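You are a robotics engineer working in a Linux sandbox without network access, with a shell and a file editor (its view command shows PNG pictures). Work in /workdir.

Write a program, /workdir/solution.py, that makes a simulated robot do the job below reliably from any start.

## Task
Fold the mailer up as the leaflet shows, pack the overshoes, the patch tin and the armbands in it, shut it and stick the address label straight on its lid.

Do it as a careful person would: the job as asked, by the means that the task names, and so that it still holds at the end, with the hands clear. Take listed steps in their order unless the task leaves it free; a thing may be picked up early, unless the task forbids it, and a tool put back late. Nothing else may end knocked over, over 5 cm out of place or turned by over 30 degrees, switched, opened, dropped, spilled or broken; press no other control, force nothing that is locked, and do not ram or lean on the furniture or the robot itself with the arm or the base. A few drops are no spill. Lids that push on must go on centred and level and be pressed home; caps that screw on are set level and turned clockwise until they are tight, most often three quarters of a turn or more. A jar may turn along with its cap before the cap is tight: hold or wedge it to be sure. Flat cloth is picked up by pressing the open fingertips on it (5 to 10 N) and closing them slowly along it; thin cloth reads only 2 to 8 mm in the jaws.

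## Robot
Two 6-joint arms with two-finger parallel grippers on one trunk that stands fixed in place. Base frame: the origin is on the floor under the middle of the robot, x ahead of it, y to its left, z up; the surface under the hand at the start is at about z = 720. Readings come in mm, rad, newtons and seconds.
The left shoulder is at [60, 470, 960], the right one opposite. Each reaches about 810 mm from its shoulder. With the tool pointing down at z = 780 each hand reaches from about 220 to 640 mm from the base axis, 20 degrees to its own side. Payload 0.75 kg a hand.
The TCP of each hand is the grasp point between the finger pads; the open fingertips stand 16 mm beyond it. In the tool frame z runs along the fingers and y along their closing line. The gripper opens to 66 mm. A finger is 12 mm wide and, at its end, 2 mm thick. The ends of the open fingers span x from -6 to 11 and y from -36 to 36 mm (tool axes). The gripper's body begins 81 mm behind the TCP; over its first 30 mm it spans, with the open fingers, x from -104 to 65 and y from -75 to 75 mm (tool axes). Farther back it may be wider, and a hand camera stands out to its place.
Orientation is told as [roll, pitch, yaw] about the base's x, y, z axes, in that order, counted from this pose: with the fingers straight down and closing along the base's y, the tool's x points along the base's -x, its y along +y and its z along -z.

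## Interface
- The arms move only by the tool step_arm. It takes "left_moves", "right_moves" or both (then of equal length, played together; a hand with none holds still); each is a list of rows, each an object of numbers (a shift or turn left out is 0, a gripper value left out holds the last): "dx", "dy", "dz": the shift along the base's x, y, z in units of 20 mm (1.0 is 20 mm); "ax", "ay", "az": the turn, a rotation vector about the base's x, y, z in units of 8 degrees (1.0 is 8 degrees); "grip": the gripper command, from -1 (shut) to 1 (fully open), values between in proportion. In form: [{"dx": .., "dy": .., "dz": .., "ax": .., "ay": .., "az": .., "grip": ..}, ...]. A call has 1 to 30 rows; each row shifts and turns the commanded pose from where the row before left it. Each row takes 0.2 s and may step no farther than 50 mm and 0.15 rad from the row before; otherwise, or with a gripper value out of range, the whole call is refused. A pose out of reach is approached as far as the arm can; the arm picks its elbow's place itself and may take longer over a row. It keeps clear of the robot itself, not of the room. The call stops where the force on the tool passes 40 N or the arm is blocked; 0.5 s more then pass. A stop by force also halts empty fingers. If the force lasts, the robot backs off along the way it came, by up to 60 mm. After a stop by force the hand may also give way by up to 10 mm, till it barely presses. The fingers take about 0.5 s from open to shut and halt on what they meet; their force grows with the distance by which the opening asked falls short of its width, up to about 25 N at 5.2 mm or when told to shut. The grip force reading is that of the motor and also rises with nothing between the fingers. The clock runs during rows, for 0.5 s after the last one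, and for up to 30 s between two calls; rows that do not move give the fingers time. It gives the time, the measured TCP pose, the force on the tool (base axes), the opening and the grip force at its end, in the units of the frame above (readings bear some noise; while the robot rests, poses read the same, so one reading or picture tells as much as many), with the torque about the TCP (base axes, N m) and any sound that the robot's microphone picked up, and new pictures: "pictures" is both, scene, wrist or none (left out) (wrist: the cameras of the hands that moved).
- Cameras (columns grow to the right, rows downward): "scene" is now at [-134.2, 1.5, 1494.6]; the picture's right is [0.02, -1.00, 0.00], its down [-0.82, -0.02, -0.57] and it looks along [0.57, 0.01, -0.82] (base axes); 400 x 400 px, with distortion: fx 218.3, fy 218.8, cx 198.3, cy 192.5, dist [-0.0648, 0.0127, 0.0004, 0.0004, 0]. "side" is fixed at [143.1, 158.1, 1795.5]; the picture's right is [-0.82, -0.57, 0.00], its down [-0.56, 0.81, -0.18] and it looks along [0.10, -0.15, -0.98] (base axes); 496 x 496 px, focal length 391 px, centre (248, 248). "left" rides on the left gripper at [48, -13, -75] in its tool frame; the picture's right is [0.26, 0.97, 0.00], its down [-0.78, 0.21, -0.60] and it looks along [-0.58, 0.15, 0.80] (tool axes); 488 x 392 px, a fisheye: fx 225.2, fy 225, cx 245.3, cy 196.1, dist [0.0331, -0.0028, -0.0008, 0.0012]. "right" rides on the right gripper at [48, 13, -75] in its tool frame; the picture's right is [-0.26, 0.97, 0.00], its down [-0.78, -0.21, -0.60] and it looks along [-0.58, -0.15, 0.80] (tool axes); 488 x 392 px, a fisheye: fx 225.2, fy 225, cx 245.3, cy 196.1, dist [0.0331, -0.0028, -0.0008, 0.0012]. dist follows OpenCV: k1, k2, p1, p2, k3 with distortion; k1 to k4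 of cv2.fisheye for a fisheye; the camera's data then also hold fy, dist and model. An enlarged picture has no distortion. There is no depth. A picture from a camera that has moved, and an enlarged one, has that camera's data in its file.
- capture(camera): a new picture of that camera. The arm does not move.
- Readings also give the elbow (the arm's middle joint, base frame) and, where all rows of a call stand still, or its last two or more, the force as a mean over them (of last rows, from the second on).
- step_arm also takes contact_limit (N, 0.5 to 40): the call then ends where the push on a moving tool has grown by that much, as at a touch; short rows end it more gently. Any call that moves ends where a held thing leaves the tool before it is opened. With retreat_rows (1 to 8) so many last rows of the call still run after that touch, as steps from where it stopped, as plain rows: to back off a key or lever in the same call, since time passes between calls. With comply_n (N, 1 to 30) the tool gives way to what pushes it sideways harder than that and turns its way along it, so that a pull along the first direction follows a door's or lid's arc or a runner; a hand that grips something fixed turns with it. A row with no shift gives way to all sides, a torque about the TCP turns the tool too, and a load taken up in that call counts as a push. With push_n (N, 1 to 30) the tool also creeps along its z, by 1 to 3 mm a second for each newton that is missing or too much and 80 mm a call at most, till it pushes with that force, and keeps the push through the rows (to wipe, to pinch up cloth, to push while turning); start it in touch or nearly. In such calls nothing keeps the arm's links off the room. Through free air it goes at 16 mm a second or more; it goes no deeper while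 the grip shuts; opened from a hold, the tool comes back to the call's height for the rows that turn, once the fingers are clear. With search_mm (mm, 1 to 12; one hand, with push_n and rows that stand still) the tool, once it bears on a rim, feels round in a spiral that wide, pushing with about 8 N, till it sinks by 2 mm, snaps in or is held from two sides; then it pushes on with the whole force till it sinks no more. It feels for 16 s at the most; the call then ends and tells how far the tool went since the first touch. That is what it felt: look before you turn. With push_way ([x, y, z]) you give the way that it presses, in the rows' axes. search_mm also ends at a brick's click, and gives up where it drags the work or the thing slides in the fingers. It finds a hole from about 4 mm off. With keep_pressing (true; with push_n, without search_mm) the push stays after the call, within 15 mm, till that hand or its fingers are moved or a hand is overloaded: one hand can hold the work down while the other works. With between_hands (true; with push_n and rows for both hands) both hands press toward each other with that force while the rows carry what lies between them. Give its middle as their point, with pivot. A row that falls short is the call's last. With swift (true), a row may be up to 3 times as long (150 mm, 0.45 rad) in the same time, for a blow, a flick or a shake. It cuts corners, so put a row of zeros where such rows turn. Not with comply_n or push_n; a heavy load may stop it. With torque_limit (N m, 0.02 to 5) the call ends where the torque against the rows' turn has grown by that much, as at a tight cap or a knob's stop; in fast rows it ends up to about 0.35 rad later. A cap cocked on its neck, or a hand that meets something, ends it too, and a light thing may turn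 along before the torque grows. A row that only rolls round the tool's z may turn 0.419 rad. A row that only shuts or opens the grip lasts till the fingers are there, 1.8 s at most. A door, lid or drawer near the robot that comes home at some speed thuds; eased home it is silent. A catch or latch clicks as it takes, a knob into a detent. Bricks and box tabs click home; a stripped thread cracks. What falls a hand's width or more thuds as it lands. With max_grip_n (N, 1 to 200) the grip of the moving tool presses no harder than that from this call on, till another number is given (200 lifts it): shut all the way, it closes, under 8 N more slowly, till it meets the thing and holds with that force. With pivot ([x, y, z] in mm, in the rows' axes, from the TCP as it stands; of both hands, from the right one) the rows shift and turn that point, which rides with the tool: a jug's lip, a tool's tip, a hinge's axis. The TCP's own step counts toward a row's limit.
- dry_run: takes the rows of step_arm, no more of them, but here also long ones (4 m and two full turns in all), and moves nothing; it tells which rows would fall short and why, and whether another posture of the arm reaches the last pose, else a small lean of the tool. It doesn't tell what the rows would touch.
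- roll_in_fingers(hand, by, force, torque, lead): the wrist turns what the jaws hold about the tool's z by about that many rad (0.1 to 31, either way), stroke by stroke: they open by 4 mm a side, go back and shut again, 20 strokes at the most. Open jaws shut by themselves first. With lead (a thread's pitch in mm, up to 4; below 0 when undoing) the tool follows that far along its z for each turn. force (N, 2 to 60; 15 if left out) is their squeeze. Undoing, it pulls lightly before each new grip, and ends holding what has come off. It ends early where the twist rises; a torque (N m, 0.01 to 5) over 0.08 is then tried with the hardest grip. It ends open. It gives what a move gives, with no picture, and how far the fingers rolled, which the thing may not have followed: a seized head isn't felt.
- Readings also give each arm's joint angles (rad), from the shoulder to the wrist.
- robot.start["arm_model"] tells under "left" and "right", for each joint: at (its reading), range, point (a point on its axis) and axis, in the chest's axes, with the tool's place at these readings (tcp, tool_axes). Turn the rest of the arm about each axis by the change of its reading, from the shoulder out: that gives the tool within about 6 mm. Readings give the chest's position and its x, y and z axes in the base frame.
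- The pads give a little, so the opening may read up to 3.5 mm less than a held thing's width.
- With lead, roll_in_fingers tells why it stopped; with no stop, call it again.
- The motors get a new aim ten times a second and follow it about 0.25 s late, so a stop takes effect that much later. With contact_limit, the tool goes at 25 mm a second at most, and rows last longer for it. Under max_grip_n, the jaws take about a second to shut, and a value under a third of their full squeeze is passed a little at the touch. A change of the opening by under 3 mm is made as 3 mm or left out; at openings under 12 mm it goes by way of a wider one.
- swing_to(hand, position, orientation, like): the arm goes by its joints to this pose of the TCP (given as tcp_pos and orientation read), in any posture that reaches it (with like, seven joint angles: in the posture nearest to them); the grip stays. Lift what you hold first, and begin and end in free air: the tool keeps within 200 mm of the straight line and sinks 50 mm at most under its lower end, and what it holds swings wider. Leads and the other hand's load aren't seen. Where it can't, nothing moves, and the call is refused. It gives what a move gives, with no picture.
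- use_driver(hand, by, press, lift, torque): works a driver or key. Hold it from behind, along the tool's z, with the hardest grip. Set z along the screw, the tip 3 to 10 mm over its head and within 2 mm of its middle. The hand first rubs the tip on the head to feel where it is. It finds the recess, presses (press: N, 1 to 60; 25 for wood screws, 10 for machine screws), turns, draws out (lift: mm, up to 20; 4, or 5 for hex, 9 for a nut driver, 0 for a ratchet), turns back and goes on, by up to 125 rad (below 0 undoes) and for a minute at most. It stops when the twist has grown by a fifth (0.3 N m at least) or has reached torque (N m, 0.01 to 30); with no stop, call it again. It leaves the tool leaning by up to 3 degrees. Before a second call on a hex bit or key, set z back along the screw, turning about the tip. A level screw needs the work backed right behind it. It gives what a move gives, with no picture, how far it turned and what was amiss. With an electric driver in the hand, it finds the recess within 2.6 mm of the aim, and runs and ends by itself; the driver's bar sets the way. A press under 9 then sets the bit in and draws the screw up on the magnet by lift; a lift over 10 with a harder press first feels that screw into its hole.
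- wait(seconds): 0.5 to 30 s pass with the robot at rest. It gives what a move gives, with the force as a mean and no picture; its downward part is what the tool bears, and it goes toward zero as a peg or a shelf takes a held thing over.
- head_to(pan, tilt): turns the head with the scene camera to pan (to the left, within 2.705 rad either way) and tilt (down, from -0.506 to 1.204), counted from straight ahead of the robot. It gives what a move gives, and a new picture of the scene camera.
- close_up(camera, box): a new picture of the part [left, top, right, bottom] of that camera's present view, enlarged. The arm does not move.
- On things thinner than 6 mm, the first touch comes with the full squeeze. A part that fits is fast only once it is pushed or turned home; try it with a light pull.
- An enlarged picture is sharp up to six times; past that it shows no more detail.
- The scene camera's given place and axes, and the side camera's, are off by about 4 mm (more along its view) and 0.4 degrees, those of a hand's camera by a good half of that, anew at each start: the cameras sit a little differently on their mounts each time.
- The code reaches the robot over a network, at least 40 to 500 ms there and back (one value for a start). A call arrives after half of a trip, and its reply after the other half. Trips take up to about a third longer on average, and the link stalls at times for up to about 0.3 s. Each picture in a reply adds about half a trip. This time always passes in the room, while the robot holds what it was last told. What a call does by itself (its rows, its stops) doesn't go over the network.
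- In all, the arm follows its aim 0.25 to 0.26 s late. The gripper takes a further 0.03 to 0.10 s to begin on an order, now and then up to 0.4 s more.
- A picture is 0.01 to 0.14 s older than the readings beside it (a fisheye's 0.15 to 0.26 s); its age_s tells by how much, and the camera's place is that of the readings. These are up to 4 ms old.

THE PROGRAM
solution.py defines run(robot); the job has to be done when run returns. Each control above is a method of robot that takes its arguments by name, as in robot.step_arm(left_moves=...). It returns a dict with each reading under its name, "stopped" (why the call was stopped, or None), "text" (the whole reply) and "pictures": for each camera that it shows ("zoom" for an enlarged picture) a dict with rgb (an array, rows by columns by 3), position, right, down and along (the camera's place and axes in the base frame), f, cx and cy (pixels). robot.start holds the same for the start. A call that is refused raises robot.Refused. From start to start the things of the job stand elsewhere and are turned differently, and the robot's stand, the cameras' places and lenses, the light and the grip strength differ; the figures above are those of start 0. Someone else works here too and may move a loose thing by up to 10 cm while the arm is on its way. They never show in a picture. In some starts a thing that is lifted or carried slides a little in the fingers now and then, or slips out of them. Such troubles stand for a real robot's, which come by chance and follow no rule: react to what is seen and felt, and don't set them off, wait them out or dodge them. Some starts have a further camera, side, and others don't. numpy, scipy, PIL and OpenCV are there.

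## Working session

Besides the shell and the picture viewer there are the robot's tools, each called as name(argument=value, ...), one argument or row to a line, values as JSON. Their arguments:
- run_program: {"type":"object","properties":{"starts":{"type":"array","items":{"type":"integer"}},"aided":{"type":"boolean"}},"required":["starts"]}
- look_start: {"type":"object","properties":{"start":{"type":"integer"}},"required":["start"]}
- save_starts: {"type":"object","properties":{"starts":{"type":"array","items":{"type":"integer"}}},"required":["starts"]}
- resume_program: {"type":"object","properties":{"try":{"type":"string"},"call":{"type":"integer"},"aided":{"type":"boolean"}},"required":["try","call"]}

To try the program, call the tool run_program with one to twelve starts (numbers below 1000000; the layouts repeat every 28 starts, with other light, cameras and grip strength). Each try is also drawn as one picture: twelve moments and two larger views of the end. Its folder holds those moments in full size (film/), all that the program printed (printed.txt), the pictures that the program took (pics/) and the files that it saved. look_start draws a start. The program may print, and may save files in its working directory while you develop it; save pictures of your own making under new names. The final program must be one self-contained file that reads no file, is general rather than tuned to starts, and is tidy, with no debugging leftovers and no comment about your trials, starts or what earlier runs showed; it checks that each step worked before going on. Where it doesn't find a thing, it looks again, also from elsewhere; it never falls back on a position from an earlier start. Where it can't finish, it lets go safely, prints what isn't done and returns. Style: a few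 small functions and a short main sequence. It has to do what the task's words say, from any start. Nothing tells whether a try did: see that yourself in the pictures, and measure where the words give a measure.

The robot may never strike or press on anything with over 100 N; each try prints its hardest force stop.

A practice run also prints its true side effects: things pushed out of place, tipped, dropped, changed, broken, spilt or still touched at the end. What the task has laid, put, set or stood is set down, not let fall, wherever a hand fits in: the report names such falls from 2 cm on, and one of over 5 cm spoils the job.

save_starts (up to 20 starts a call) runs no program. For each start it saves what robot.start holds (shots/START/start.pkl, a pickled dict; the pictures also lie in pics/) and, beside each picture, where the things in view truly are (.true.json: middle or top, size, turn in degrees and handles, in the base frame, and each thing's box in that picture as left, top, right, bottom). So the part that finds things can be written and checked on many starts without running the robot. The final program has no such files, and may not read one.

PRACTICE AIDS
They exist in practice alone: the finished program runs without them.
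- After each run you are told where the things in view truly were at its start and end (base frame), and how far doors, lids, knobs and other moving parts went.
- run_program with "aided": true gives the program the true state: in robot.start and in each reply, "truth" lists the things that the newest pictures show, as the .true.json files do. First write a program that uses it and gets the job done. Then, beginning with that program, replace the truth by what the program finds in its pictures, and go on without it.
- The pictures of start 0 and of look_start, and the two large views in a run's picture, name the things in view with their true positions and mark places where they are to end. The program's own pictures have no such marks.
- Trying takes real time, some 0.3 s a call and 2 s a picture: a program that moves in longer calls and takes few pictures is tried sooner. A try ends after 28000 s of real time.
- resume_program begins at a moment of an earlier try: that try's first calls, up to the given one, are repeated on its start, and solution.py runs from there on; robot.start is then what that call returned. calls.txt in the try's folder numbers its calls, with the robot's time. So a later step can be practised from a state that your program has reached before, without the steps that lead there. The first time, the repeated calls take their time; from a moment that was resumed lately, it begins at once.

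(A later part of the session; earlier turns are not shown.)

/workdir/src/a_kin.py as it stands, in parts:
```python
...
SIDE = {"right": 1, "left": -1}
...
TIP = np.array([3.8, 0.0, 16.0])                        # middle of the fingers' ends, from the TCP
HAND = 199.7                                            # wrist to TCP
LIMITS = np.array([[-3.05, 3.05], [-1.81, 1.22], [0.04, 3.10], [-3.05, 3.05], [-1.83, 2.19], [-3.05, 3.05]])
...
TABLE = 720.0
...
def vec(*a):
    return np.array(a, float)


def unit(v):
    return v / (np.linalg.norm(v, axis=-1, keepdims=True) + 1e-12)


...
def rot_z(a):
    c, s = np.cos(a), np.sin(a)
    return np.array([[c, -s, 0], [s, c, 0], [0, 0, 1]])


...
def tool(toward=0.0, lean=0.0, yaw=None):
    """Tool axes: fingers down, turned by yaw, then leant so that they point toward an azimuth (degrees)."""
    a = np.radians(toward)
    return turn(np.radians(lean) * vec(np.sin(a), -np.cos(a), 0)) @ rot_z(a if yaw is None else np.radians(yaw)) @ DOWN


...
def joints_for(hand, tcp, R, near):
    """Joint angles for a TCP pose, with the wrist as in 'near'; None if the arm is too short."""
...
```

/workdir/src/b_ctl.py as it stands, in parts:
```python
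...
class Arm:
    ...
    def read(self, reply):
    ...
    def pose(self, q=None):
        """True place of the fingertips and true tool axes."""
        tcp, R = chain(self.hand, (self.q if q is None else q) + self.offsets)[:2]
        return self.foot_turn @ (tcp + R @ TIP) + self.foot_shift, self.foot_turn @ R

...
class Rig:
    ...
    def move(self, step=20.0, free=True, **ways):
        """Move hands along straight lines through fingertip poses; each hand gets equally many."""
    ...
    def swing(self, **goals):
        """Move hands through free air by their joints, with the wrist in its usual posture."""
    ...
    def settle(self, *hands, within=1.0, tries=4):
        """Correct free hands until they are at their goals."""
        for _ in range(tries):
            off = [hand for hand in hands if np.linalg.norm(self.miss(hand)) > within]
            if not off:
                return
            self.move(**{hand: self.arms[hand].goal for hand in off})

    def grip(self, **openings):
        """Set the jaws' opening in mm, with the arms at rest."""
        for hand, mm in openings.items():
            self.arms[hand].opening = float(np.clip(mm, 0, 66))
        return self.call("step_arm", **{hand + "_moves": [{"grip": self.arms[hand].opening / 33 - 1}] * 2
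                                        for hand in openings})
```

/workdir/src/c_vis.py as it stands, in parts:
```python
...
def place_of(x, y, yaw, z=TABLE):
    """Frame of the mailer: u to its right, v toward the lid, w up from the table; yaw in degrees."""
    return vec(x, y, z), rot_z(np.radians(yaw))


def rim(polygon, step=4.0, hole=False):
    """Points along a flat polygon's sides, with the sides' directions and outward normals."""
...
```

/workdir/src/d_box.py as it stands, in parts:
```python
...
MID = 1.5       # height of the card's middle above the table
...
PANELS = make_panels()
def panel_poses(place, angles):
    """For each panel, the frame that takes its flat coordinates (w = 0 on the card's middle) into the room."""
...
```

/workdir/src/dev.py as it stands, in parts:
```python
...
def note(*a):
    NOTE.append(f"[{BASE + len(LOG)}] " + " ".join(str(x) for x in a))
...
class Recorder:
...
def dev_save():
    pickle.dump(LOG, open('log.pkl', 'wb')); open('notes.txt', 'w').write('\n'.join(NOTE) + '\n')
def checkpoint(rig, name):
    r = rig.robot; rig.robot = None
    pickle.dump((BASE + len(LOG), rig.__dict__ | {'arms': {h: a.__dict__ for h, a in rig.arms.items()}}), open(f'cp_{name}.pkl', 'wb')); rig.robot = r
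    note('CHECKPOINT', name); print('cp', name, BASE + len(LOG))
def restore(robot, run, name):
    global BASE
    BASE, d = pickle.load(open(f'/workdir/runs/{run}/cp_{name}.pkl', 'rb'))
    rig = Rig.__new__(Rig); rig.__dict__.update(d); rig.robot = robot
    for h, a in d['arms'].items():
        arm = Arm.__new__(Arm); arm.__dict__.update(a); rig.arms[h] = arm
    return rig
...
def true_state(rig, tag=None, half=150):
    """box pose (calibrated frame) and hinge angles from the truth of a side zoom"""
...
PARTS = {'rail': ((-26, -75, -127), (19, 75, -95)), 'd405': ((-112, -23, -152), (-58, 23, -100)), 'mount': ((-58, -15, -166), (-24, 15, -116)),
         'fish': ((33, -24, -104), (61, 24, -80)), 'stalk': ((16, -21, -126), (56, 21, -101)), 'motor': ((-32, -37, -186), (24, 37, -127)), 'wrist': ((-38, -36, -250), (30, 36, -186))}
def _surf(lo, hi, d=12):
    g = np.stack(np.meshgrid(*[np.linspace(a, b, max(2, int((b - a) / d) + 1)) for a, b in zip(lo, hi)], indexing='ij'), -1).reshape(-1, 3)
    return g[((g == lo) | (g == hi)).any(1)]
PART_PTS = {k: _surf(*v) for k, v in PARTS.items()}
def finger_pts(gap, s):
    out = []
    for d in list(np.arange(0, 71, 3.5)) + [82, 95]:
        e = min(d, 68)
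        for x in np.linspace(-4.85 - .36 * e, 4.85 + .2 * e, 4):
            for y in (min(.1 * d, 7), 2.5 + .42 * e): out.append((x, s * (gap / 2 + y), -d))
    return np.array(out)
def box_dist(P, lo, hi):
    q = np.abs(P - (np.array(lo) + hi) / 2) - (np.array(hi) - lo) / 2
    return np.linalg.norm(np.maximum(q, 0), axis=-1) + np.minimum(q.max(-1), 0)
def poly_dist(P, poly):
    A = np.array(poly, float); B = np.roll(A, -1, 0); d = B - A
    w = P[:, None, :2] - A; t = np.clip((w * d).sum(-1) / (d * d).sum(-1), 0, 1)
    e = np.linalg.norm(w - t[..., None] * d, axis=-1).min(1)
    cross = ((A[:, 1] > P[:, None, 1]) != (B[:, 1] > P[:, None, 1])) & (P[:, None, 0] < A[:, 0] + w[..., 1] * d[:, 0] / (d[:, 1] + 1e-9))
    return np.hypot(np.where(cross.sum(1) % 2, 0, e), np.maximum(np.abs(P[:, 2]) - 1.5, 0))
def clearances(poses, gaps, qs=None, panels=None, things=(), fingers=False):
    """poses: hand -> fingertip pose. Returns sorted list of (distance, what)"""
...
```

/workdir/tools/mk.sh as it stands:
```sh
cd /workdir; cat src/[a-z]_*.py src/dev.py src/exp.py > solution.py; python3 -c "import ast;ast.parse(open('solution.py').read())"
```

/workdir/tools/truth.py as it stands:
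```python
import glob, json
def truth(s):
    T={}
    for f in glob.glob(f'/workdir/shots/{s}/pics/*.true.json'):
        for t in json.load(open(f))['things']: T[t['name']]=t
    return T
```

```bash
cd /workdir
cat > tools/layouts.py <<'E'
import sys; sys.path.insert(0,'/workdir/tools')
import numpy as np
from truth import truth
def rect(c,size,yaw):
    a=np.radians(yaw); R=np.array([[np.cos(a),-np.sin(a)],[np.sin(a),np.cos(a)]])
    return np.array([[1,1],[1,-1],[-1,-1],[-1,1]])*np.array(size[:2])/2@R.T+np.array(c[:2])
def things(s):
    T=truth(s); out={}
    for n in ('overshoes','patch tin','armbands','small order board','label feeder'):
        if n in T: out[n]=(n,np.array(T[n]['centre']),T[n]['size'],T[n]['yaw'])
    if 'label feeder' not in out:
        l=T['address label']; a=np.radians(l['yaw']+90)
        out['label feeder']=('label feeder',np.r_[np.array(l['centre'][:2])+43*np.array([np.cos(a),np.sin(a)]),757.5],[120,118,75],l['yaw'])
    return T,out
if __name__=='__main__':
    for s in range(28):
        T,o=things(s); row=[]
        def span(n,x0,x1):
            P=rect(*o[n][1:]); Q=np.vstack([np.linspace(a,b,60) for a,b in zip(P,np.roll(P,-1,0))]); Q=Q[(Q[:,0]>x0)&(Q[:,0]<x1)]
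            return (Q[:,1].min(),Q[:,1].max()) if len(Q) else (700,-700)
        for xc in (290,330,375):
            row.append((int(span('small order board',xc-55,xc+55)[0]),int(span('label feeder',xc-55,xc+55)[1])))
        m=T['mailer']
        print(s,m['centre'][:2],m['yaw'],'|',row,[a-b for a,b in row],'feeder',o['label feeder'][1][:2].round(),'all',int(span('small order board',0,900)[0]),int(span('label feeder',0,900)[1]))
E
python3 tools/layouts.py
```

```text
0 [258.0, 2.0] -108.0 | [(405, -297), (216, -297), (216, -297)] [702, 513, 513] feeder [ 382. -373.] all 216 -297
1 [307.0, 70.0] -112.0 | [(700, -700), (458, -700), (447, -172)] [1400, 1158, 619] feeder [ 494. -221.] all 398 -150
2 [314.0, -65.0] -97.0 | [(420, -700), (370, -338), (312, -337)] [1120, 708, 649] feeder [ 440. -397.] all 215 -336
3 [294.0, -15.0] -81.0 | [(197, -378), (165, -345), (153, -345)] [575, 510, 498] feeder [ 381. -429.] all 153 -345
4 [330.0, 117.0] -96.0 | [(395, -219), (392, -219), (388, -219)] [614, 611, 607] feeder [ 366. -291.] all 373 -219Traceback (most recent call last):
  File "/workdir/tools/layouts.py", line 22, in <module>
    row.append((int(span('small order board',xc-55,xc+55)[0]),int(span('label feeder',xc-55,xc+55)[1])))
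                    ~~~~^^^^^^^^^^^^^^^^^^^^^^^^^^^^^^^^^
  File "/workdir/tools/layouts.py", line 19, in span
    P=rect(*o[n][1:]); Q=np.vstack([np.linspace(a,b,60) for a,b in zip(P,np.roll(P,-1,0))]); Q=Q[(Q[:,0]>x0)&(Q[:,0]<x1)]
            ~^^^
KeyError: 'small order board'
```

```bash
cd /workdir && python3 - <<'E'
import sys; sys.path.insert(0,'/workdir/tools')
from truth import truth
for s in range(40):
    T=truth(s)
    miss=[n for n in ('overshoes','patch tin','armbands','small order board','label feeder','address label') if n not in T]
    if miss: print(s,miss,end='; ')
print()
for s in (0,1,2,3):
    T=truth(s); print([(n,T[n]['centre'],T[n]['yaw']) for n in ('overshoes','patch tin','armbands','small order board','label feeder','address label') if n in T])
E
sed -i "s/    return T,out/    if 'small order board' not in out:\n        a,b=np.array(T['overshoes']['centre']),np.array(T['armbands']['centre']); out['small order board']=('small order board',np.r_[((a*1.1+b)\/2.1)[:2],724.5],[270,150,9],np.degrees(np.arctan2(*(a-b)[1::-1])))\n    return T,out/" tools/layouts.py; python3 tools/layouts.py
```

```text
0 ['label feeder']; 1 ['label feeder']; 2 ['label feeder']; 3 ['label feeder']; 4 ['label feeder']; 5 ['small order board', 'label feeder']; 6 ['label feeder']; 8 ['label feeder']; 9 ['label feeder']; 10 ['label feeder']; 11 ['label feeder']; 12 ['label feeder']; 13 ['small order board', 'label feeder']; 14 ['label feeder']; 15 ['label feeder']; 16 ['label feeder']; 17 ['label feeder']; 18 ['small order board', 'label feeder']; 19 ['small order board', 'label feeder']; 20 ['small order board', 'label feeder']; 21 ['label feeder']; 22 ['small order board', 'label feeder']; 23 ['label feeder']; 24 ['label feeder']; 25 ['label feeder']; 26 ['label feeder'];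 27 ['label feeder']; 28 ['small order board', 'label feeder']; 29 ['small order board', 'label feeder']; 30 ['small order board', 'label feeder']; 31 ['label feeder']; 32 ['small order board', 'label feeder']; 33 ['label feeder']; 34 ['small order board', 'label feeder']; 35 ['label feeder']; 36 ['small order board', 'label feeder']; 37 ['label feeder']; 38 ['label feeder']; 39 ['small order board', 'label feeder']; 
[('overshoes', [443.0, 278.0, 737.0], -86.0), ('patch tin', [421.0, 376.0, 737.0], -170.0), ('armbands', [418.0, 454.0, 737.0], -165.0), ('small order board', [428.0, 362.0, 724.0], -170.0), ('address label', [341.0, -360.0, 795.0], -108.0)]
[('overshoes', [426.0, 524.0, 737.0], 160.0), ('patch tin', [525.0, 505.0, 737.0], 76.0), ('armbands', [598.0, 477.0, 737.0], 81.0), ('small order board', [509.0, 504.0, 724.0], 76.0), ('address label', [452.0, -229.0, 795.0], -79.0)]
[('overshoes', [429.0, 435.0, 737.0], 122.0), ('patch tin', [494.0, 359.0, 737.0], 38.0), ('armbands', [534.0, 291.0, 737.0], 43.0), ('small order board', [481.0, 368.0, 724.0], 38.0), ('address label', [397.0, -398.0, 795.0], -89.0)]
[('overshoes', [373.0, 239.0, 737.0], -134.0), ('patch tin', [430.0, 321.0, 737.0], 142.0), ('armbands', [486.0, 377.0, 737.0], 147.0), ('small order board', [425.0, 306.0, 724.0], 142.0), ('address label', [346.0, -404.0, 795.0], -125.0)]
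0 [258.0, 2.0] -108.0 | [(405, -297), (216, -297), (216, -297)] [702, 513, 513] feeder [ 382. -373.] all 216 -297
1 [307.0, 70.0] -112.0 | [(700, -700), (458, -700), (447, -172)] [1400, 1158, 619] feeder [ 494. -221.] all 398 -150
2 [314.0, -65.0] -97.0 | [(420, -700), (370, -338), (312, -337)] [1120, 708, 649] feeder [ 440. -397.] all 215 -336
3 [294.0, -15.0] -81.0 | [(197, -378), (165, -345), (153, -345)] [575, 510, 498] feeder [ 381. -429.] all 153 -345
4 [330.0, 117.0] -96.0 | [(395, -219), (392, -219), (388, -219)] [614, 611, 607] feeder [ 366. -291.] all 373 -219
5 [306.0, 122.0] -89.0 | [(364, -700), (364, -700), (372, -142)] [1064, 1064, 514] feeder [ 451. -202.] all 364 -138
6 [319.0, 95.0] -63.0 | [(450, -179), (361, -173), (361, -167)] [629, 534, 528] feeder [ 391. -233.] all 361 -165
7 [360.0, 132.0] -77.0 | [(700, -700), (458, -155), (442, -153)] [1400, 613, 595] feeder [ 421. -214.] all 381 -150
8 [328.0, 90.0] -106.0 | [(424, -348), (394, -250), (361, -250)] [772, 644, 611] feeder [ 415. -326.] all 275 -250
9 [333.0, 29.0] -91.0 | [(328, -272), (260, -202), (260, -202)] [600, 462, 462] feeder [ 406. -283.] all 260 -202
10 [272.0, -42.0] -80.0 | [(256, -313), (233, -301), (208, -288)] [569, 534, 496] feeder [ 411. -356.] all 186 -282
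11 [282.0, 44.0] -62.0 | [(268, -700), (268, -259), (268, -235)] [968, 527, 503] feeder [ 450. -292.] all 268 -211
12 [267.0, 29.0] -75.0 | [(700, -189), (301, -184), (295, -177)] [889, 485, 472] feeder [ 389. -244.] all 283 -176
13 [285.0, 41.0] -93.0 | [(271, -272), (263, -249), (255, -223)] [543, 512, 478] feeder [ 417. -300.] all 252 -218
14 [302.0, 36.0] -95.0 | [(305, -287), (292, -273), (279, -273)] [592, 565, 552] feeder [ 377. -354.] all 266 -273
15 [268.0, -32.0] -112.0 | [(322, -345), (295, -345), (267, -345)] [667, 640, 612] feeder [ 359. -427.] all 235 -345
16 [269.0, -24.0] -122.0 | [(242, -302), (227, -297), (227, -293)] [544, 524, 520] feeder [ 402. -357.] all 227 -290
17 [283.0, 107.0] -68.0 | [(481, -211), (458, -199), (429, -184)] [692, 657, 613] feeder [ 417. -251.] all 373 -176
18 [314.0, 136.0] -84.0 | [(700, -700), (444, -700), (431, -267)] [1400, 1144, 698] feeder [ 502. -244.] all 368 -167
19 [250.0, 48.0] -95.0 | [(387, -199), (384, -199), (379, -202)] [586, 583, 581] feeder [ 353. -273.] all 368 -199
20 [303.0, -63.0] -109.0 | [(275, -700), (210, -429), (169, -375)] [975, 639, 544] feeder [ 435. -459.] all 169 -375
21 [319.0, -119.0] -103.0 | [(304, -700), (271, -700), (233, -352)] [1004, 971, 585] feeder [ 496. -391.] all 171 -313
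22 [331.0, 53.0] -96.0 | [(384, -700), (352, -700), (313, -196)] [1084, 1052, 509] feeder [ 479. -255.] all 239 -186
23 [251.0, 26.0] -105.0 | [(427, -214), (317, -205), (317, -194)] [641, 522, 511] feeder [ 409. -261.] all 317 -189
24 [281.0, 0.0] -87.0 | [(382, -275), (361, -234), (338, -234)] [657, 595, 572] feeder [ 390. -315.] all 265 -234
25 [279.0, 100.0] -53.0 | [(379, -237), (386, -204), (393, -168)] [616, 590, 561] feeder [ 423. -251.] all 377 -167
26 [273.0, 14.0] -62.0 | [(314, -700), (316, -294), (325, -294)] [1014, 610, 619] feeder [ 434. -361.] all 314 -294
27 [290.0, 170.0] -113.0 | [(446, -700), (446, -180), (449, -157)] [1146, 626, 606] feeder [ 434. -222.] all 446 -142
```

```bash
cd /workdir && cat > tools/plan.py <<'E'
import sys, itertools
CHECK=False
import glob
for f in sorted(glob.glob('/workdir/src/[a-d]_*.py'))+['/workdir/src/dev.py']: exec(open(f).read())
from scipy.spatial import cKDTree
def bpose(box, hand, point, aim, finger=0, gap=0):
    s=SIDE[hand]; at,B=place_of(*box)
    R=rot_z(np.radians(box[2]+90))@(aim if np.ndim(aim)==2 and s==1 else np.diag([1,-1,1])@aim@np.diag([1,-1,1]) if np.ndim(aim)==2 else tool(s*aim[0],aim[1],s*aim[2]))
    return at+B@(vec(*point)*[s,1,1])-R@vec(0,s*finger*gap/2,0),R
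def slabs(box,feeder=232,goods=245):
    at,B=place_of(*box)
    return [('FEEDER',at+B@vec(feeder+150,120,37.5),[300,330,75],box[2]),('GOODS',at+B@vec(-goods-150,60,13),[300,500,26],box[2])]
def ik(hand,pose,near=vec(0,0,0,0,9,0)):
    q=joints_for(hand,pose[0]-pose[1]@TIP,pose[1],near)
    if q is None: return None,-1
    w=pose[0]-pose[1]@(TIP+[0,0,HAND])-vec(60,-470*SIDE[hand],960)
    return q,min(604-np.linalg.norm(w),100*np.min(np.minimum(q-LIMITS[:,0],LIMITS[:,1]-q)),100*(abs(q[4])-0.2))
def frame(box,angles,things=None,show=3,tag='',**hands):
    poses={h:bpose(box,h,*a) for h,a in hands.items()}; gaps={h:(a[3] if len(a)>3 else 0) for h,a in hands.items()}
    iks={h:ik(h,p) for h,p in poses.items()}
    c=clearances(poses,gaps,{h:v[0] for h,v in iks.items()},panel_poses(place_of(*box),angles),slabs(box) if things is None else things)
    if show: print(tag,{h[0]:round(v[1]) for h,v in iks.items()},[(round(d),w.replace('right','R').replace('left','L')) for d,w in c[:show]])
    return min(c[0][0],min(v[1] for v in iks.values()))
def panel_cloud(box,angles,d=7):
    out=[]
    for n,(p,R) in panel_poses(place_of(*box),angles).items():
        poly=np.array(PANELS[n][3],float); g=np.stack(np.meshgrid(np.arange(poly[:,0].min(),poly[:,0].max(),d),np.arange(poly[:,1].min(),poly[:,1].max(),d),[0]),-1).reshape(-1,3)
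        g=np.vstack([g[poly_dist(g,poly)==0],rim(poly,3.0)[0]]); out.append(g@R.T+p)
    return np.vstack(out)
BODY=np.vstack([_surf(*v,d=20) for v in PARTS.values()])
def search(boxes,hand,frames,aims,top=6,other=None,slab={},fingerw=True):
    """frames: list of (angles, point, finger, gap); one aim for all"""
    pre=[]
    for box in boxes:
        for angles,point,finger,gap in frames:
            cloud=panel_cloud(box,angles)
            if other:
                p,R=bpose(box,'left' if hand=='right' else 'right',*other); cloud=np.vstack([cloud,np.vstack(list(PART_PTS.values())+[finger_pts(0,1),finger_pts(0,-1)])@R.T+p])
            F=np.vstack([finger_pts(gap,s) for s in (1,-1)]); F=F[F[:,2]<-20][::2]
            pre.append((box,cKDTree(cloud),point,finger,gap,F,slabs(box,**slab)))
    res=[]; cut=-99
    for aim in aims:
        worst=(99,'')
        for k,(box,tree,point,finger,gap,F,things) in enumerate(pre):
            p,R=bpose(box,hand,point,aim,finger,gap); m=ik(hand,(p,R))[1]
            if m<5: worst=(-99,'ik'); break
            P=BODY@R.T+p
            c=[(m,'ik'),(P[:,2].min()-TABLE,'table'),(box_dist(P,(-400,-700,800),(182,700,835)).min(),'deck')]+[(box_dist((P-c)@rot_z(np.radians(y)),-np.array(sz)/2,np.array(sz)/2).min(),n) for n,c,sz,y in things]
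            if min(c)[0]>cut:
                L=(tree.data-p)@R; c.append((min(box_dist(L,lo,hi).min() for lo,hi in PARTS.values())-1.5,'panel'))
                if fingerw: c.append(((tree.query(F@R.T+p)[0].min()-3)*4+2,'finger'))
            worst=min(worst,(min(c)[0],min(c)[1]+str(k)))
            if worst[0]<cut: break
        if worst[0]>cut:
            res.append((round(worst[0],1),aim,worst[1])); res.sort(key=lambda r:-r[0]); res=res[:top]
            if len(res)==top: cut=res[-1][0]
    return res
def aims(towards=range(-30,200,15),leans=range(0,76,10),yaws=range(-180,180,15)):
    return [(t,l,y) for l in leans for t in (towards if l else [0]) for y in yaws]
def arc(r,b,off=0):
    b=np.radians(b); return 54+r*np.cos(b)+off*np.sin(b),MID+r*np.sin(b)-off*np.cos(b)
E
cat > /tmp/p1.py <<'E'
exec(open('/workdir/tools/plan.py').read())
box=(330,0,-90)
for b in (20,35,50,70,90,120,150,168):
    t=time.time()
    print(b,search([box],'left',[({'back':b},(78,*arc(58,b,4)),0,0)],aims(),top=4),round(time.time()-t))
E
python3 /tmp/p1.py
```

```text
20 [(np.float64(43.3), (0, 30, -90), 'ik0'), (np.float64(43.2), (0, 30, -60), 'ik0'), (np.float64(43.1), (15, 20, 45), 'ik0'), (np.float64(43.1), (15, 20, 60), 'ik0')] 1
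35 [(np.float64(46.8), (0, 30, -30), 'ik0'), (np.float64(46.7), (0, 30, -15), 'ik0'), (np.float64(46.5), (0, 30, -180), 'ik0'), (np.float64(46.5), (0, 30, -45), 'ik0')] 1
50 [(np.float64(49.3), (0, 30, 90), 'ik0'), (np.float64(49.0), (0, 40, 30), 'ik0'), (np.float64(49.0), (0, 40, 45), 'ik0'), (np.float64(48.9), (0, 40, 60), 'ik0')] 2
70 [(np.float64(50.2), (0, 50, -90), 'finger0'), (np.float64(49.3), (0, 50, 90), 'ik0'), (np.float64(48.0), (0, 50, 105), 'finger0'), (np.float64(47.4), (0, 50, -75), 'finger0')] 4
90 [(np.float64(25.2), (120, 70, 120), 'ik0'), (np.float64(25.0), (120, 70, 105), 'ik0'), (np.float64(24.2), (15, 50, -105), 'panel0'), (np.float64(24.2), (30, 60, -90), 'panel0')] 5
120 [(np.float64(42.3), (135, 40, 150), 'ik0'), (np.float64(41.5), (135, 40, -120), 'finger0'), (np.float64(40.3), (135, 40, -135), 'finger0'), (np.float64(40.0), (150, 30, -120), 'ik0')] 3
150 [(np.float64(56.3), (120, 20, 165), 'ik0'), (np.float64(56.2), (120, 20, -105), 'ik0'), (np.float64(56.1), (120, 20, 150), 'ik0'), (np.float64(56.0), (120, 20, -90), 'ik0')] 1
168 [(np.float64(53.9), (0, 10, -45), 'ik0'), (np.float64(53.6), (120, 20, 150), 'ik0'), (np.float64(53.5), (120, 20, 165), 'ik0'), (np.float64(53.4), (0, 10, 0), 'ik0')] 1
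```

```bash
cd /workdir && cat > /tmp/p1.py <<'E'
exec(open('/workdir/tools/plan.py').read())
np.set_printoptions(legacy='1.25')
box=(330,0,-90)
def outside(A,n,lim):   # n in (u,v,z), right-hand version
    return [a for a in A if (rot_z(np.radians(90))@-tool(*a)[:,2])@n>lim]
for hand in ('left','right'):
  for b in (20,35,50,70,90,120,150,168):
    n=vec(0,np.sin(np.radians(b)),-np.cos(np.radians(b)))
    print(hand,b,search([box],hand,[({'back':b},(78,*arc(58,b,4)),0,0)],outside(aims(leans=range(0,86,10)),n,0.2),top=3))
E
python3 /tmp/p1.py
```

```text
left 20 []
left 35 []
left 50 []
left 70 [(15.2, (120, 70, 105), 'panel0'), (14.8, (120, 70, 90), 'panel0'), (10.0, (120, 70, 75), 'panel0')]
left 90 [(25.2, (120, 70, 120), 'ik0'), (25.0, (120, 70, 105), 'ik0'), (22.9, (120, 70, 90), 'panel0')]
left 120 [(42.3, (135, 40, 150), 'ik0'), (41.5, (135, 40, -120), 'finger0'), (40.3, (135, 40, -135), 'finger0')]
left 150 [(56.3, (120, 20, 165), 'ik0'), (56.2, (120, 20, -105), 'ik0'), (56.1, (120, 20, 150), 'ik0')]
left 168 [(53.9, (0, 10, -45), 'ik0'), (53.6, (120, 20, 150), 'ik0'), (53.5, (120, 20, 165), 'ik0')]
right 20 []
right 35 []
right 50 []
right 70 [(8.7, (120, 70, 105), 'FEEDER0'), (5.3, (120, 70, 120), 'finger0'), (5.2, (135, 60, 135), 'finger0')]
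right 90 [(21.1, (135, 60, 150), 'ik0'), (20.8, (135, 60, 135), 'ik0'), (20.5, (135, 60, 120), 'ik0')]
right 120 [(42.3, (135, 40, 150), 'ik0'), (40.1, (135, 40, -135), 'finger0'), (40.0, (150, 30, -120), 'ik0')]
right 150 [(56.3, (120, 20, 165), 'ik0'), (56.1, (120, 20, 150), 'ik0'), (55.7, (120, 20, 120), 'ik0')]
right 168 [(53.9, (0, 10, -45), 'ik0'), (53.6, (120, 20, 150), 'ik0'), (53.4, (0, 10, 0), 'ik0')]
```

```bash
cd /workdir && cat >> src/d_box.py <<'E'
MIRROR = np.diag([1.0, -1.0, 1.0])
OTHER = {"left": "right", "right": "left"}


def spot(rig, hand, point, aim, finger=0):
    """Fingertip pose at a point of the mailer, told as for the right hand and mirrored for the left.

    aim is as for tool(), with the lid's direction as azimuth 0; finger (1 or -1) puts that finger's inner edge there."""
    s, (at, B) = SIDE[hand], place_of(*rig.blank)
    R = aim if np.ndim(aim) == 2 else tool(*aim)
    R = rot_z(np.radians(rig.blank[2] + 90)) @ (R if s == 1 else MIRROR @ R @ MIRROR)
    return at + B @ (vec(*point) * [s, 1, 1]) - R[:, 1] * s * finger * rig.arms[hand].opening / 2, R


def arc(radius, angle, behind=0.0):
    """Distance from a crease and height of a point on a panel that has been raised by an angle."""
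    a = np.radians(angle)
    return radius * np.cos(a) + behind * np.sin(a), MID + radius * np.sin(a) - behind * np.cos(a)


def hold(rig, hand, point, aim, press=8.0):
    """Press the mailer on the table with a hand that is above the point."""
    rig.move(**{hand: spot(rig, hand, vec(*point) + [0, 0, 8], aim)})
    rig.settle(hand, within=2)
    rig.move(step=6, free=False, **{hand: spot(rig, hand, vec(*point) - [0, 0, press], aim)})


E
cat >> src/dev.py <<'E'
def where(rig, hand, finger=0):
    a = rig.arms[hand]; p, R = a.pose(); at, B = place_of(*rig.blank)
    return B.T @ (p + R[:, 1] * SIDE[hand] * finger * a.gap / 2 - at) * [SIDE[hand], 1, 1]
def rep(rig, tag, hand=None, finger=0, half=170):
    if hand: note(tag, where(rig, hand, finger), rig.arms[hand].force, round(rig.arms[hand].gap, 1))
    return true_state(rig, '     ' if hand else tag, half)
E
cat > src/exp.py <<'E'
def run(robot):
    robot=Recorder(robot); rig=restore(robot,'008_start9','cal')
    try:
        true_state(rig,half=600);true_state(rig)
        rig.grip(left=50,right=0)
        H=(65,42,90)
        S=lambda *a,**k: spot(rig,'left',*a,**k)
        rig.swing(right=spot(rig,'right',(-10,20,60),H),left=S((103,119,60),(180,8,-90),1))
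        hold(rig,'right',(-10,20,3),H); rep(rig,'hold')
        rig.move(left=S((103,118.5,8),(180,8,-90),1)); rig.settle('left')
        rig.move(left=S((103,118.5,-2),(180,8,-90),1),free=False,step=5); rep(rig,'down','left',1)
        A=lambda b: S((103,54+arc(53,b)[0],arc(53,b)[1]-1),(0,max(-8,b-40),-90),1)
        rig.move(left=S((103,107,-1),(180,8,-90),1),free=False,step=5); rep(rig,'in','left',1)
        for b in (15,30,45,60):
            rig.move(left=[A(b-10),A(b-5),A(b)],free=False,step=5); rep(rig,b,'left',1)
        p=rig.arms['left'].goal
        rig.move(left=(p[0]+vec(4,0,8),p[1]),free=False); rig.move(left=(p[0]+vec(0,40,50),p[1]),free=False); t=rep(rig,'rel','left',1)
        checkpoint(rig,'notch')
        rig.grip(left=0)
        v,z=arc(42,t['back'])
        rig.move(left=S((133,54+v,60),(90,20,90)))
        for zz in (z,z-8,z-14):
            rig.move(left=S((133,54+v,zz),(90,20,90)),free=False); rep(rig,'press ear','left')
        rig.move(left=S((133,54+v,60),(90,20,90))); rep(rig,'rel')
    except Exception: traceback.print_exc()
    finally: dev_save()
E
sh tools/mk.sh
```

```text
(no output)
```

resume_program(
  try="008_start9",
  call=51,
  aided=true,
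)

```text
start 9: the program ran to its end; ended at 126 s after 41 calls; force stops 0; side effects: mailer is still touched; picture: runs/014_start9/film.png
truly, at the start (base frame, mm): mailer middle [333.0, 29.0, 721.0], turned -91.0 degrees; overshoes middle [394.0, 490.0, 737.0], turned 93.0 degrees; mailer inside top [337.0, 29.0, 723.0], turned -91.0 degrees; patch tin middle [415.0, 392.0, 737.0], turned 9.0 degrees; armbands middle [418.0, 314.0, 737.0], turned 14.0 degrees; address label middle [368.0, -263.0, 795.0], turned -118.0 degrees; mailer front wall middle [247.0, 30.0, 721.0], turned to 0.0 degrees (shut 90.0, open 0.0); mailer right front ear middle [247.0, -83.0, 721.0], turned to -0.0 degrees (shut 90.0, open 0.0); small order board middle [408.0, 406.0, 724.0], turned 9.0 degrees; mailer right outer wall middle [331.0, -96.0, 721.0], turned to -0.0 degrees (shut 90.0, open 0.0); mailer back wall middle [418.0, 29.0, 721.0], turned to -0.0 degrees (shut 90.0, open 0.0); mailer left front ear middle [250.0, 144.0, 721.0], turned to -0.0 degrees (shut 90.0, open 0.0); mailer left outer wall middle [334.0, 154.0, 721.0], turned to -0.0 degrees (shut 90.0, open 0.0); mailer right wall top middle [331.0, -130.0, 721.0], turned to 0.0 degrees (shut 90.0, open 0.0); mailer right back ear middle [416.0, -85.0, 721.0], turned to 0.0 degrees (shut 90.0, open 0.0); mailer left wall top middle [334.0, 189.0, 721.0], turned to 0.0 degrees (shut 90.0, open 0.0)
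truly, at the end (base frame, mm): mailer middle [335.0, 36.0, 721.0], turned -90.0 degrees; overshoes middle [394.0, 493.0, 737.0], turned 93.0 degrees; mailer inside top [339.0, 36.0, 723.0], turned -90.0 degrees; patch tin middle [413.0, 395.0, 737.0], turned 9.0 degrees; armbands middle [415.0, 316.0, 737.0], turned 14.0 degrees; address label middle [368.0, -263.0, 795.0], turned -118.0 degrees; mailer back wall middle [421.0, 36.0, 721.0], turned to 0.0 degrees (shut 90.0, open 0.0); mailer left back ear middle [419.0, 150.0, 721.0], turned to 0.0 degrees (shut 90.0, open 0.0); mailer front wall middle [250.0, 36.0, 722.0], turned to 0.1 degrees (shut 90.0, open 0.0); mailer left lid wing middle [505.0, 142.0, 722.0], turned to 0.0 degrees (shut 90.0, open 0.0); mailer left outer wall middle [335.0, 161.0, 722.0], turned to 0.1 degrees (shut 90.0, open 0.0); mailer left wall top middle [335.0, 196.0, 722.0], turned to -0.0 degrees (shut 90.0, open 0.0); mailer right outer wall middle [336.0, -89.0, 722.0], turned to 0.0 degrees (shut 90.0, open 0.0); mailer right back ear middle [420.0, -77.0, 722.0], turned to 0.0 degrees (shut 90.0, open 0.0); mailer left inner wall middle [335.0, 230.0, 722.0], turned to -0.0 degrees (shut 90.0, open 0.0); mailer right front ear middle [252.0, -78.0, 722.0], turned to 0.0 degrees (shut 90.0, open 0.0)
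truly, parts that move: mailer front wall turns from 90 (shut) to 0 (open) degrees: 0 at the start, 0 to 0.1 on the way, 0.1 at the end; mailer right front ear turns from 90 (shut) to 0 (open) degrees: -0 at the start, -0 to -0 on the way, 0 at the end; mailer right outer wall turns from 90 (shut) to 0 (open) degrees: -0 at the start, -0 to -0 on the way, 0 at the end; mailer back wall turns from 90 (shut) to 0 (open) degrees: -0 at the start, -0.1 to 0.8 on the way, 0 at the end; mailer left front ear turns from 90 (shut) to 0 (open) degrees: -0 at the start, -0 to -0 on the way, 0 at the end; mailer left outer wall turns from 90 (shut) to 0 (open) degrees: -0 at the start, -0 to 0.3 on the way, 0.1 at the end; mailer right wall top turns from 90 (shut) to 0 (open) degrees: 0 at the start, 0 to 0 on the way, 0 at the end; mailer right back ear turns from 90 (shut) to 0 (open) degrees: 0 at the start, 0 to 0 on the way, 0 at the end
cp notch 82
```

```bash
cd /workdir && cat runs/$(ls runs | tail -1)/notes.txt
```

```text
[52]  mailer@[333.0, 29.0, 721.0],-91.0,0
[52] true_off [-2.9  2.   0.5]
[53]  mailer@[333.0, 29.0, 721.0],-91.0,0
[62] hold mailer@[335.0, 34.0, 721.0],-91.0,0
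[68] down [101.2 120.4   0.1] [-12.9  10.7   5.2] 49.9
[69]       mailer@[336.0, 35.0, 721.0],-91.0,0
[70] in [104.  112.3   1. ] [ 18.8 -12.   -6.9] 50.8
[71]       Lbaea=1 bawa=1 mailer@[335.0, 36.0, 721.0],-90.0,0
[72] 15 [103.1 106.1  14.2] [ 13.4 -10.2  -7.1] 49.9
[73]       Lbaea=1 mailer@[333.0, 36.0, 721.0],-89.0,0
[74] 30 [103.2 101.1  26.9] [ 13.9 -11.   -8.2] 49.9
[75]       Lbaea=1 mailer@[333.0, 36.0, 721.0],-89.0,0
[76] 45 [102.7  92.6  39.5] [ 11.  -10.3  -7.2] 49.9
[77]       Lbaea=1 mailer@[333.0, 36.0, 721.0],-89.0,0
[78] 60 [102.7  81.1  49.2] [  9.1 -11.3  -6.7] 49.9
[79]       Lbaea=1 mailer@[334.0, 36.0, 721.0],-89.0,0
[81] rel [141.9  83.2 100. ] [ 8.2 -9.  -6.2] 49.9
[82]       Lbaea=1 mailer@[334.0, 36.0, 721.0],-89.0,0
[82] CHECKPOINT notch
[85] press ear [133.6  97.1   4.2] [-5.9  4.9  6.5] 0.0
[86]       mailer@[334.0, 37.0, 721.0],-89.0,0
[87] press ear [132.3  98.7   3.7] [-10.9   9.2  19.4] 0.0
[88]       mailer@[334.0, 36.0, 721.0],-89.0,0
[89] press ear [131.5 100.4   3.3] [-18.1  16.9  27.3] 0.0
[90]       mailer@[335.0, 36.0, 722.0],-90.0,0
[92] rel mailer@[335.0, 36.0, 721.0],-90.0,0
```

```bash
cd /workdir && python3 - <<'E'
s=open('src/b_ctl.py').read()
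s=s.replace('''    def grip(self, **openings):
        """Set the jaws' opening in mm, with the arms at rest."""''','''    def grip(self, force=200, **openings):
        """Set the jaws' opening in mm and their greatest force, with the arms at rest."""''')
s=s.replace('''                                        for hand in openings})''','''                                        for hand in openings}, max_grip_n=force)''')
open('src/b_ctl.py','w').write(s)
E
cat > src/exp.py <<'E'
def run(robot):
    robot=Recorder(robot); rig=restore(robot,'008_start9','cal')
    try:
        true_state(rig,half=600);true_state(rig)
        S=lambda *a,**k: spot(rig,'left',*a,**k)
        def J(b,press,gap=None):
            e=vec(*arc(60,b,0.8))+[54,0]; p1=vec(52,3); d=e-p1; c=p1+unit(d)*(gap or np.linalg.norm(d))/2
            return S((103,c[0],c[1]-press),(0,np.degrees(np.arctan2(d[1],d[0])),-90))
        rig.swing(left=J(-1,-60,66))
        rig.move(left=J(-1,-8,66)); rig.settle('left')
        rig.move(left=J(-1,10,66),free=False,step=5); rep(rig,'down','left',1)
        rig.grip(force=6,left=0); rep(rig,'shut','left',1)
        for b in (15,30,45,57):
            rig.move(left=[J(b-10,10),J(b-5,10),J(b,10)],free=False,step=5); rep(rig,b,'left',1)
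        rig.grip(left=66); rep(rig,'open','left',1)
        rig.move(left=[J(25,2,66),J(20,-60,66)],free=False); t=rep(rig,'rel','left',1)
        checkpoint(rig,'notch')
        rig.grip(left=0)
        v,z=arc(42,t['back'])
        rig.move(left=S((133,54+v,60),(90,20,90)))
        for zz in (z,z-8,z-14):
            rig.move(left=S((133,54+v,max(zz,3)),(90,20,90)),free=False); rep(rig,'press ear','left')
        rig.move(left=S((133,54+v,60),(90,20,90))); rep(rig,'rel')
    except Exception: traceback.print_exc()
    finally: dev_save()
E
sh tools/mk.sh
```

```text
(no output)
```

resume_program(
  try="008_start9",
  call=51,
  aided=true,
)

```text
start 9: the program ran to its end; ended at 99 s after 11 calls; force stops 0; side effects: none; picture: runs/015_start9/film.png
truly, at the start (base frame, mm): mailer middle [333.0, 29.0, 721.0], turned -91.0 degrees; overshoes middle [394.0, 490.0, 737.0], turned 93.0 degrees; mailer inside top [337.0, 29.0, 723.0], turned -91.0 degrees; patch tin middle [415.0, 392.0, 737.0], turned 9.0 degrees; armbands middle [418.0, 314.0, 737.0], turned 14.0 degrees; address label middle [368.0, -263.0, 795.0], turned -118.0 degrees; mailer front wall middle [247.0, 30.0, 721.0], turned to 0.0 degrees (shut 90.0, open 0.0); mailer right front ear middle [247.0, -83.0, 721.0], turned to -0.0 degrees (shut 90.0, open 0.0); small order board middle [408.0, 406.0, 724.0], turned 9.0 degrees; mailer right outer wall middle [331.0, -96.0, 721.0], turned to -0.0 degrees (shut 90.0, open 0.0); mailer back wall middle [418.0, 29.0, 721.0], turned to -0.0 degrees (shut 90.0, open 0.0); mailer left front ear middle [250.0, 144.0, 721.0], turned to -0.0 degrees (shut 90.0, open 0.0); mailer left outer wall middle [334.0, 154.0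, 721.0], turned to -0.0 degrees (shut 90.0, open 0.0); mailer right wall top middle [331.0, -130.0, 721.0], turned to 0.0 degrees (shut 90.0, open 0.0); mailer right back ear middle [416.0, -85.0, 721.0], turned to 0.0 degrees (shut 90.0, open 0.0); mailer left wall top middle [334.0, 189.0, 721.0], turned to 0.0 degrees (shut 90.0, open 0.0)
truly, at the end (base frame, mm): mailer middle [339.0, 28.0, 722.0], turned -92.0 degrees; overshoes middle [394.0, 490.0, 737.0], turned 93.0 degrees; mailer inside top [343.0, 28.0, 723.0], turned -92.0 degrees; patch tin middle [415.0, 392.0, 737.0], turned 9.0 degrees; armbands middle [418.0, 314.0, 737.0], turned 14.0 degrees; address label middle [368.0, -263.0, 795.0], turned -118.0 degrees; mailer left back ear middle [428.0, 138.0, 722.0], turned to -0.0 degrees (shut 90.0, open 0.0); mailer left outer wall middle [344.0, 153.0, 722.0], turned to 0.0 degrees (shut 90.0, open 0.0); mailer left wall top middle [346.0, 188.0, 722.0], turned to 0.0 degrees (shut 90.0, open 0.0); mailer left lid wing middle [513.0, 126.0, 722.0], turned to 0.0 degrees (shut 90.0, open 0.0); mailer back wall middle [425.0, 25.0, 722.0], turned to 0.5 degrees (shut 90.0, open 0.0); mailer left inner wall middle [347.0, 222.0, 722.0], turned to -0.0 degrees (shut 90.0, open 0.0); mailer lid middle [509.0, 21.0, 722.0], turned to -0.5 degrees (shut 90.0, open 0.0); mailer left front ear middle [260.0, 145.0, 721.0], turned to -0.0 degrees (shut 90.0, open 0.0); mailer front wall middle [254.0, 31.0, 722.0], turned to -0.0 degrees (shut 90.0, open 0.0); mailer tuck flap middle [589.0, 18.0, 722.0], turned to -0.4 degrees (shut 90.0, open 0.0)
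truly, parts that move: mailer front wall turns from 90 (shut) to 0 (open) degrees: 0 at the start, 0 to 0 on the way, -0 at the end; mailer right front ear turns from 90 (shut) to 0 (open) degrees: -0 at the start, -0 to -0 on the way, -0 at the end; mailer right outer wall turns from 90 (shut) to 0 (open) degrees: -0 at the start, -0 to -0 on the way, -0 at the end; mailer back wall turns from 90 (shut) to 0 (open) degrees: -0 at the start, -0 to 0.5 on the way, 0.5 at the end; mailer left front ear turns from 90 (shut) to 0 (open) degrees: -0 at the start, -0 to -0 on the way, -0 at the end; mailer left outer wall turns from 90 (shut) to 0 (open) degrees: -0 at the start, -0 to -0 on the way, 0 at the end; mailer right wall top turns from 90 (shut) to 0 (open) degrees: 0 at the start, 0 to 0 on the way, 0 at the end; mailer right back ear turns from 90 (shut) to 0 (open) degrees: 0 at the start, 0 to 0 on the way, 0 at the end
Traceback (most recent call last):
  File "solution.py", line 767, in run
    rig.move(left=[J(b-10,10),J(b-5,10),J(b,10)],free=False,step=5); rep(rig,b,'left',1)
    ~~~~~~~~^^^^^^^^^^^^^^^^^^^^^^^^^^^^^^^^^^^^^^^^^^^^^^^^^^^^^^^
  File "solution.py", line 220, in move
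    raise Trouble(f"the {hand} hand cannot reach {pose[0].round()}")
<run_path>.Trouble: the left hand cannot reach [419. 130. 727.]
```

```bash
cd /workdir && cat runs/$(ls runs | tail -1)/notes.txt
```

```text
[52]  mailer@[333.0, 29.0, 721.0],-91.0,0
[52] true_off [-2.9  2.   0.5]
[53]  mailer@[333.0, 29.0, 721.0],-91.0,0
[57] down [103.5 119.3  -0.5] [-18.2  16.2  20. ] 64.7
[58]       mailer@[333.0, 29.0, 721.0],-91.0,0
[59] shut [100.3 119.4  -0.4] [-7.8  7.5 16.4] 58.6
[60]       mailer@[335.0, 29.0, 722.0],-92.0,0
[61] 15 [101.4  99.3  11. ] [ 2.8 -2.9 -2.1] 35.7
[62]       mailer@[339.0, 28.0, 722.0],-92.0,0
```

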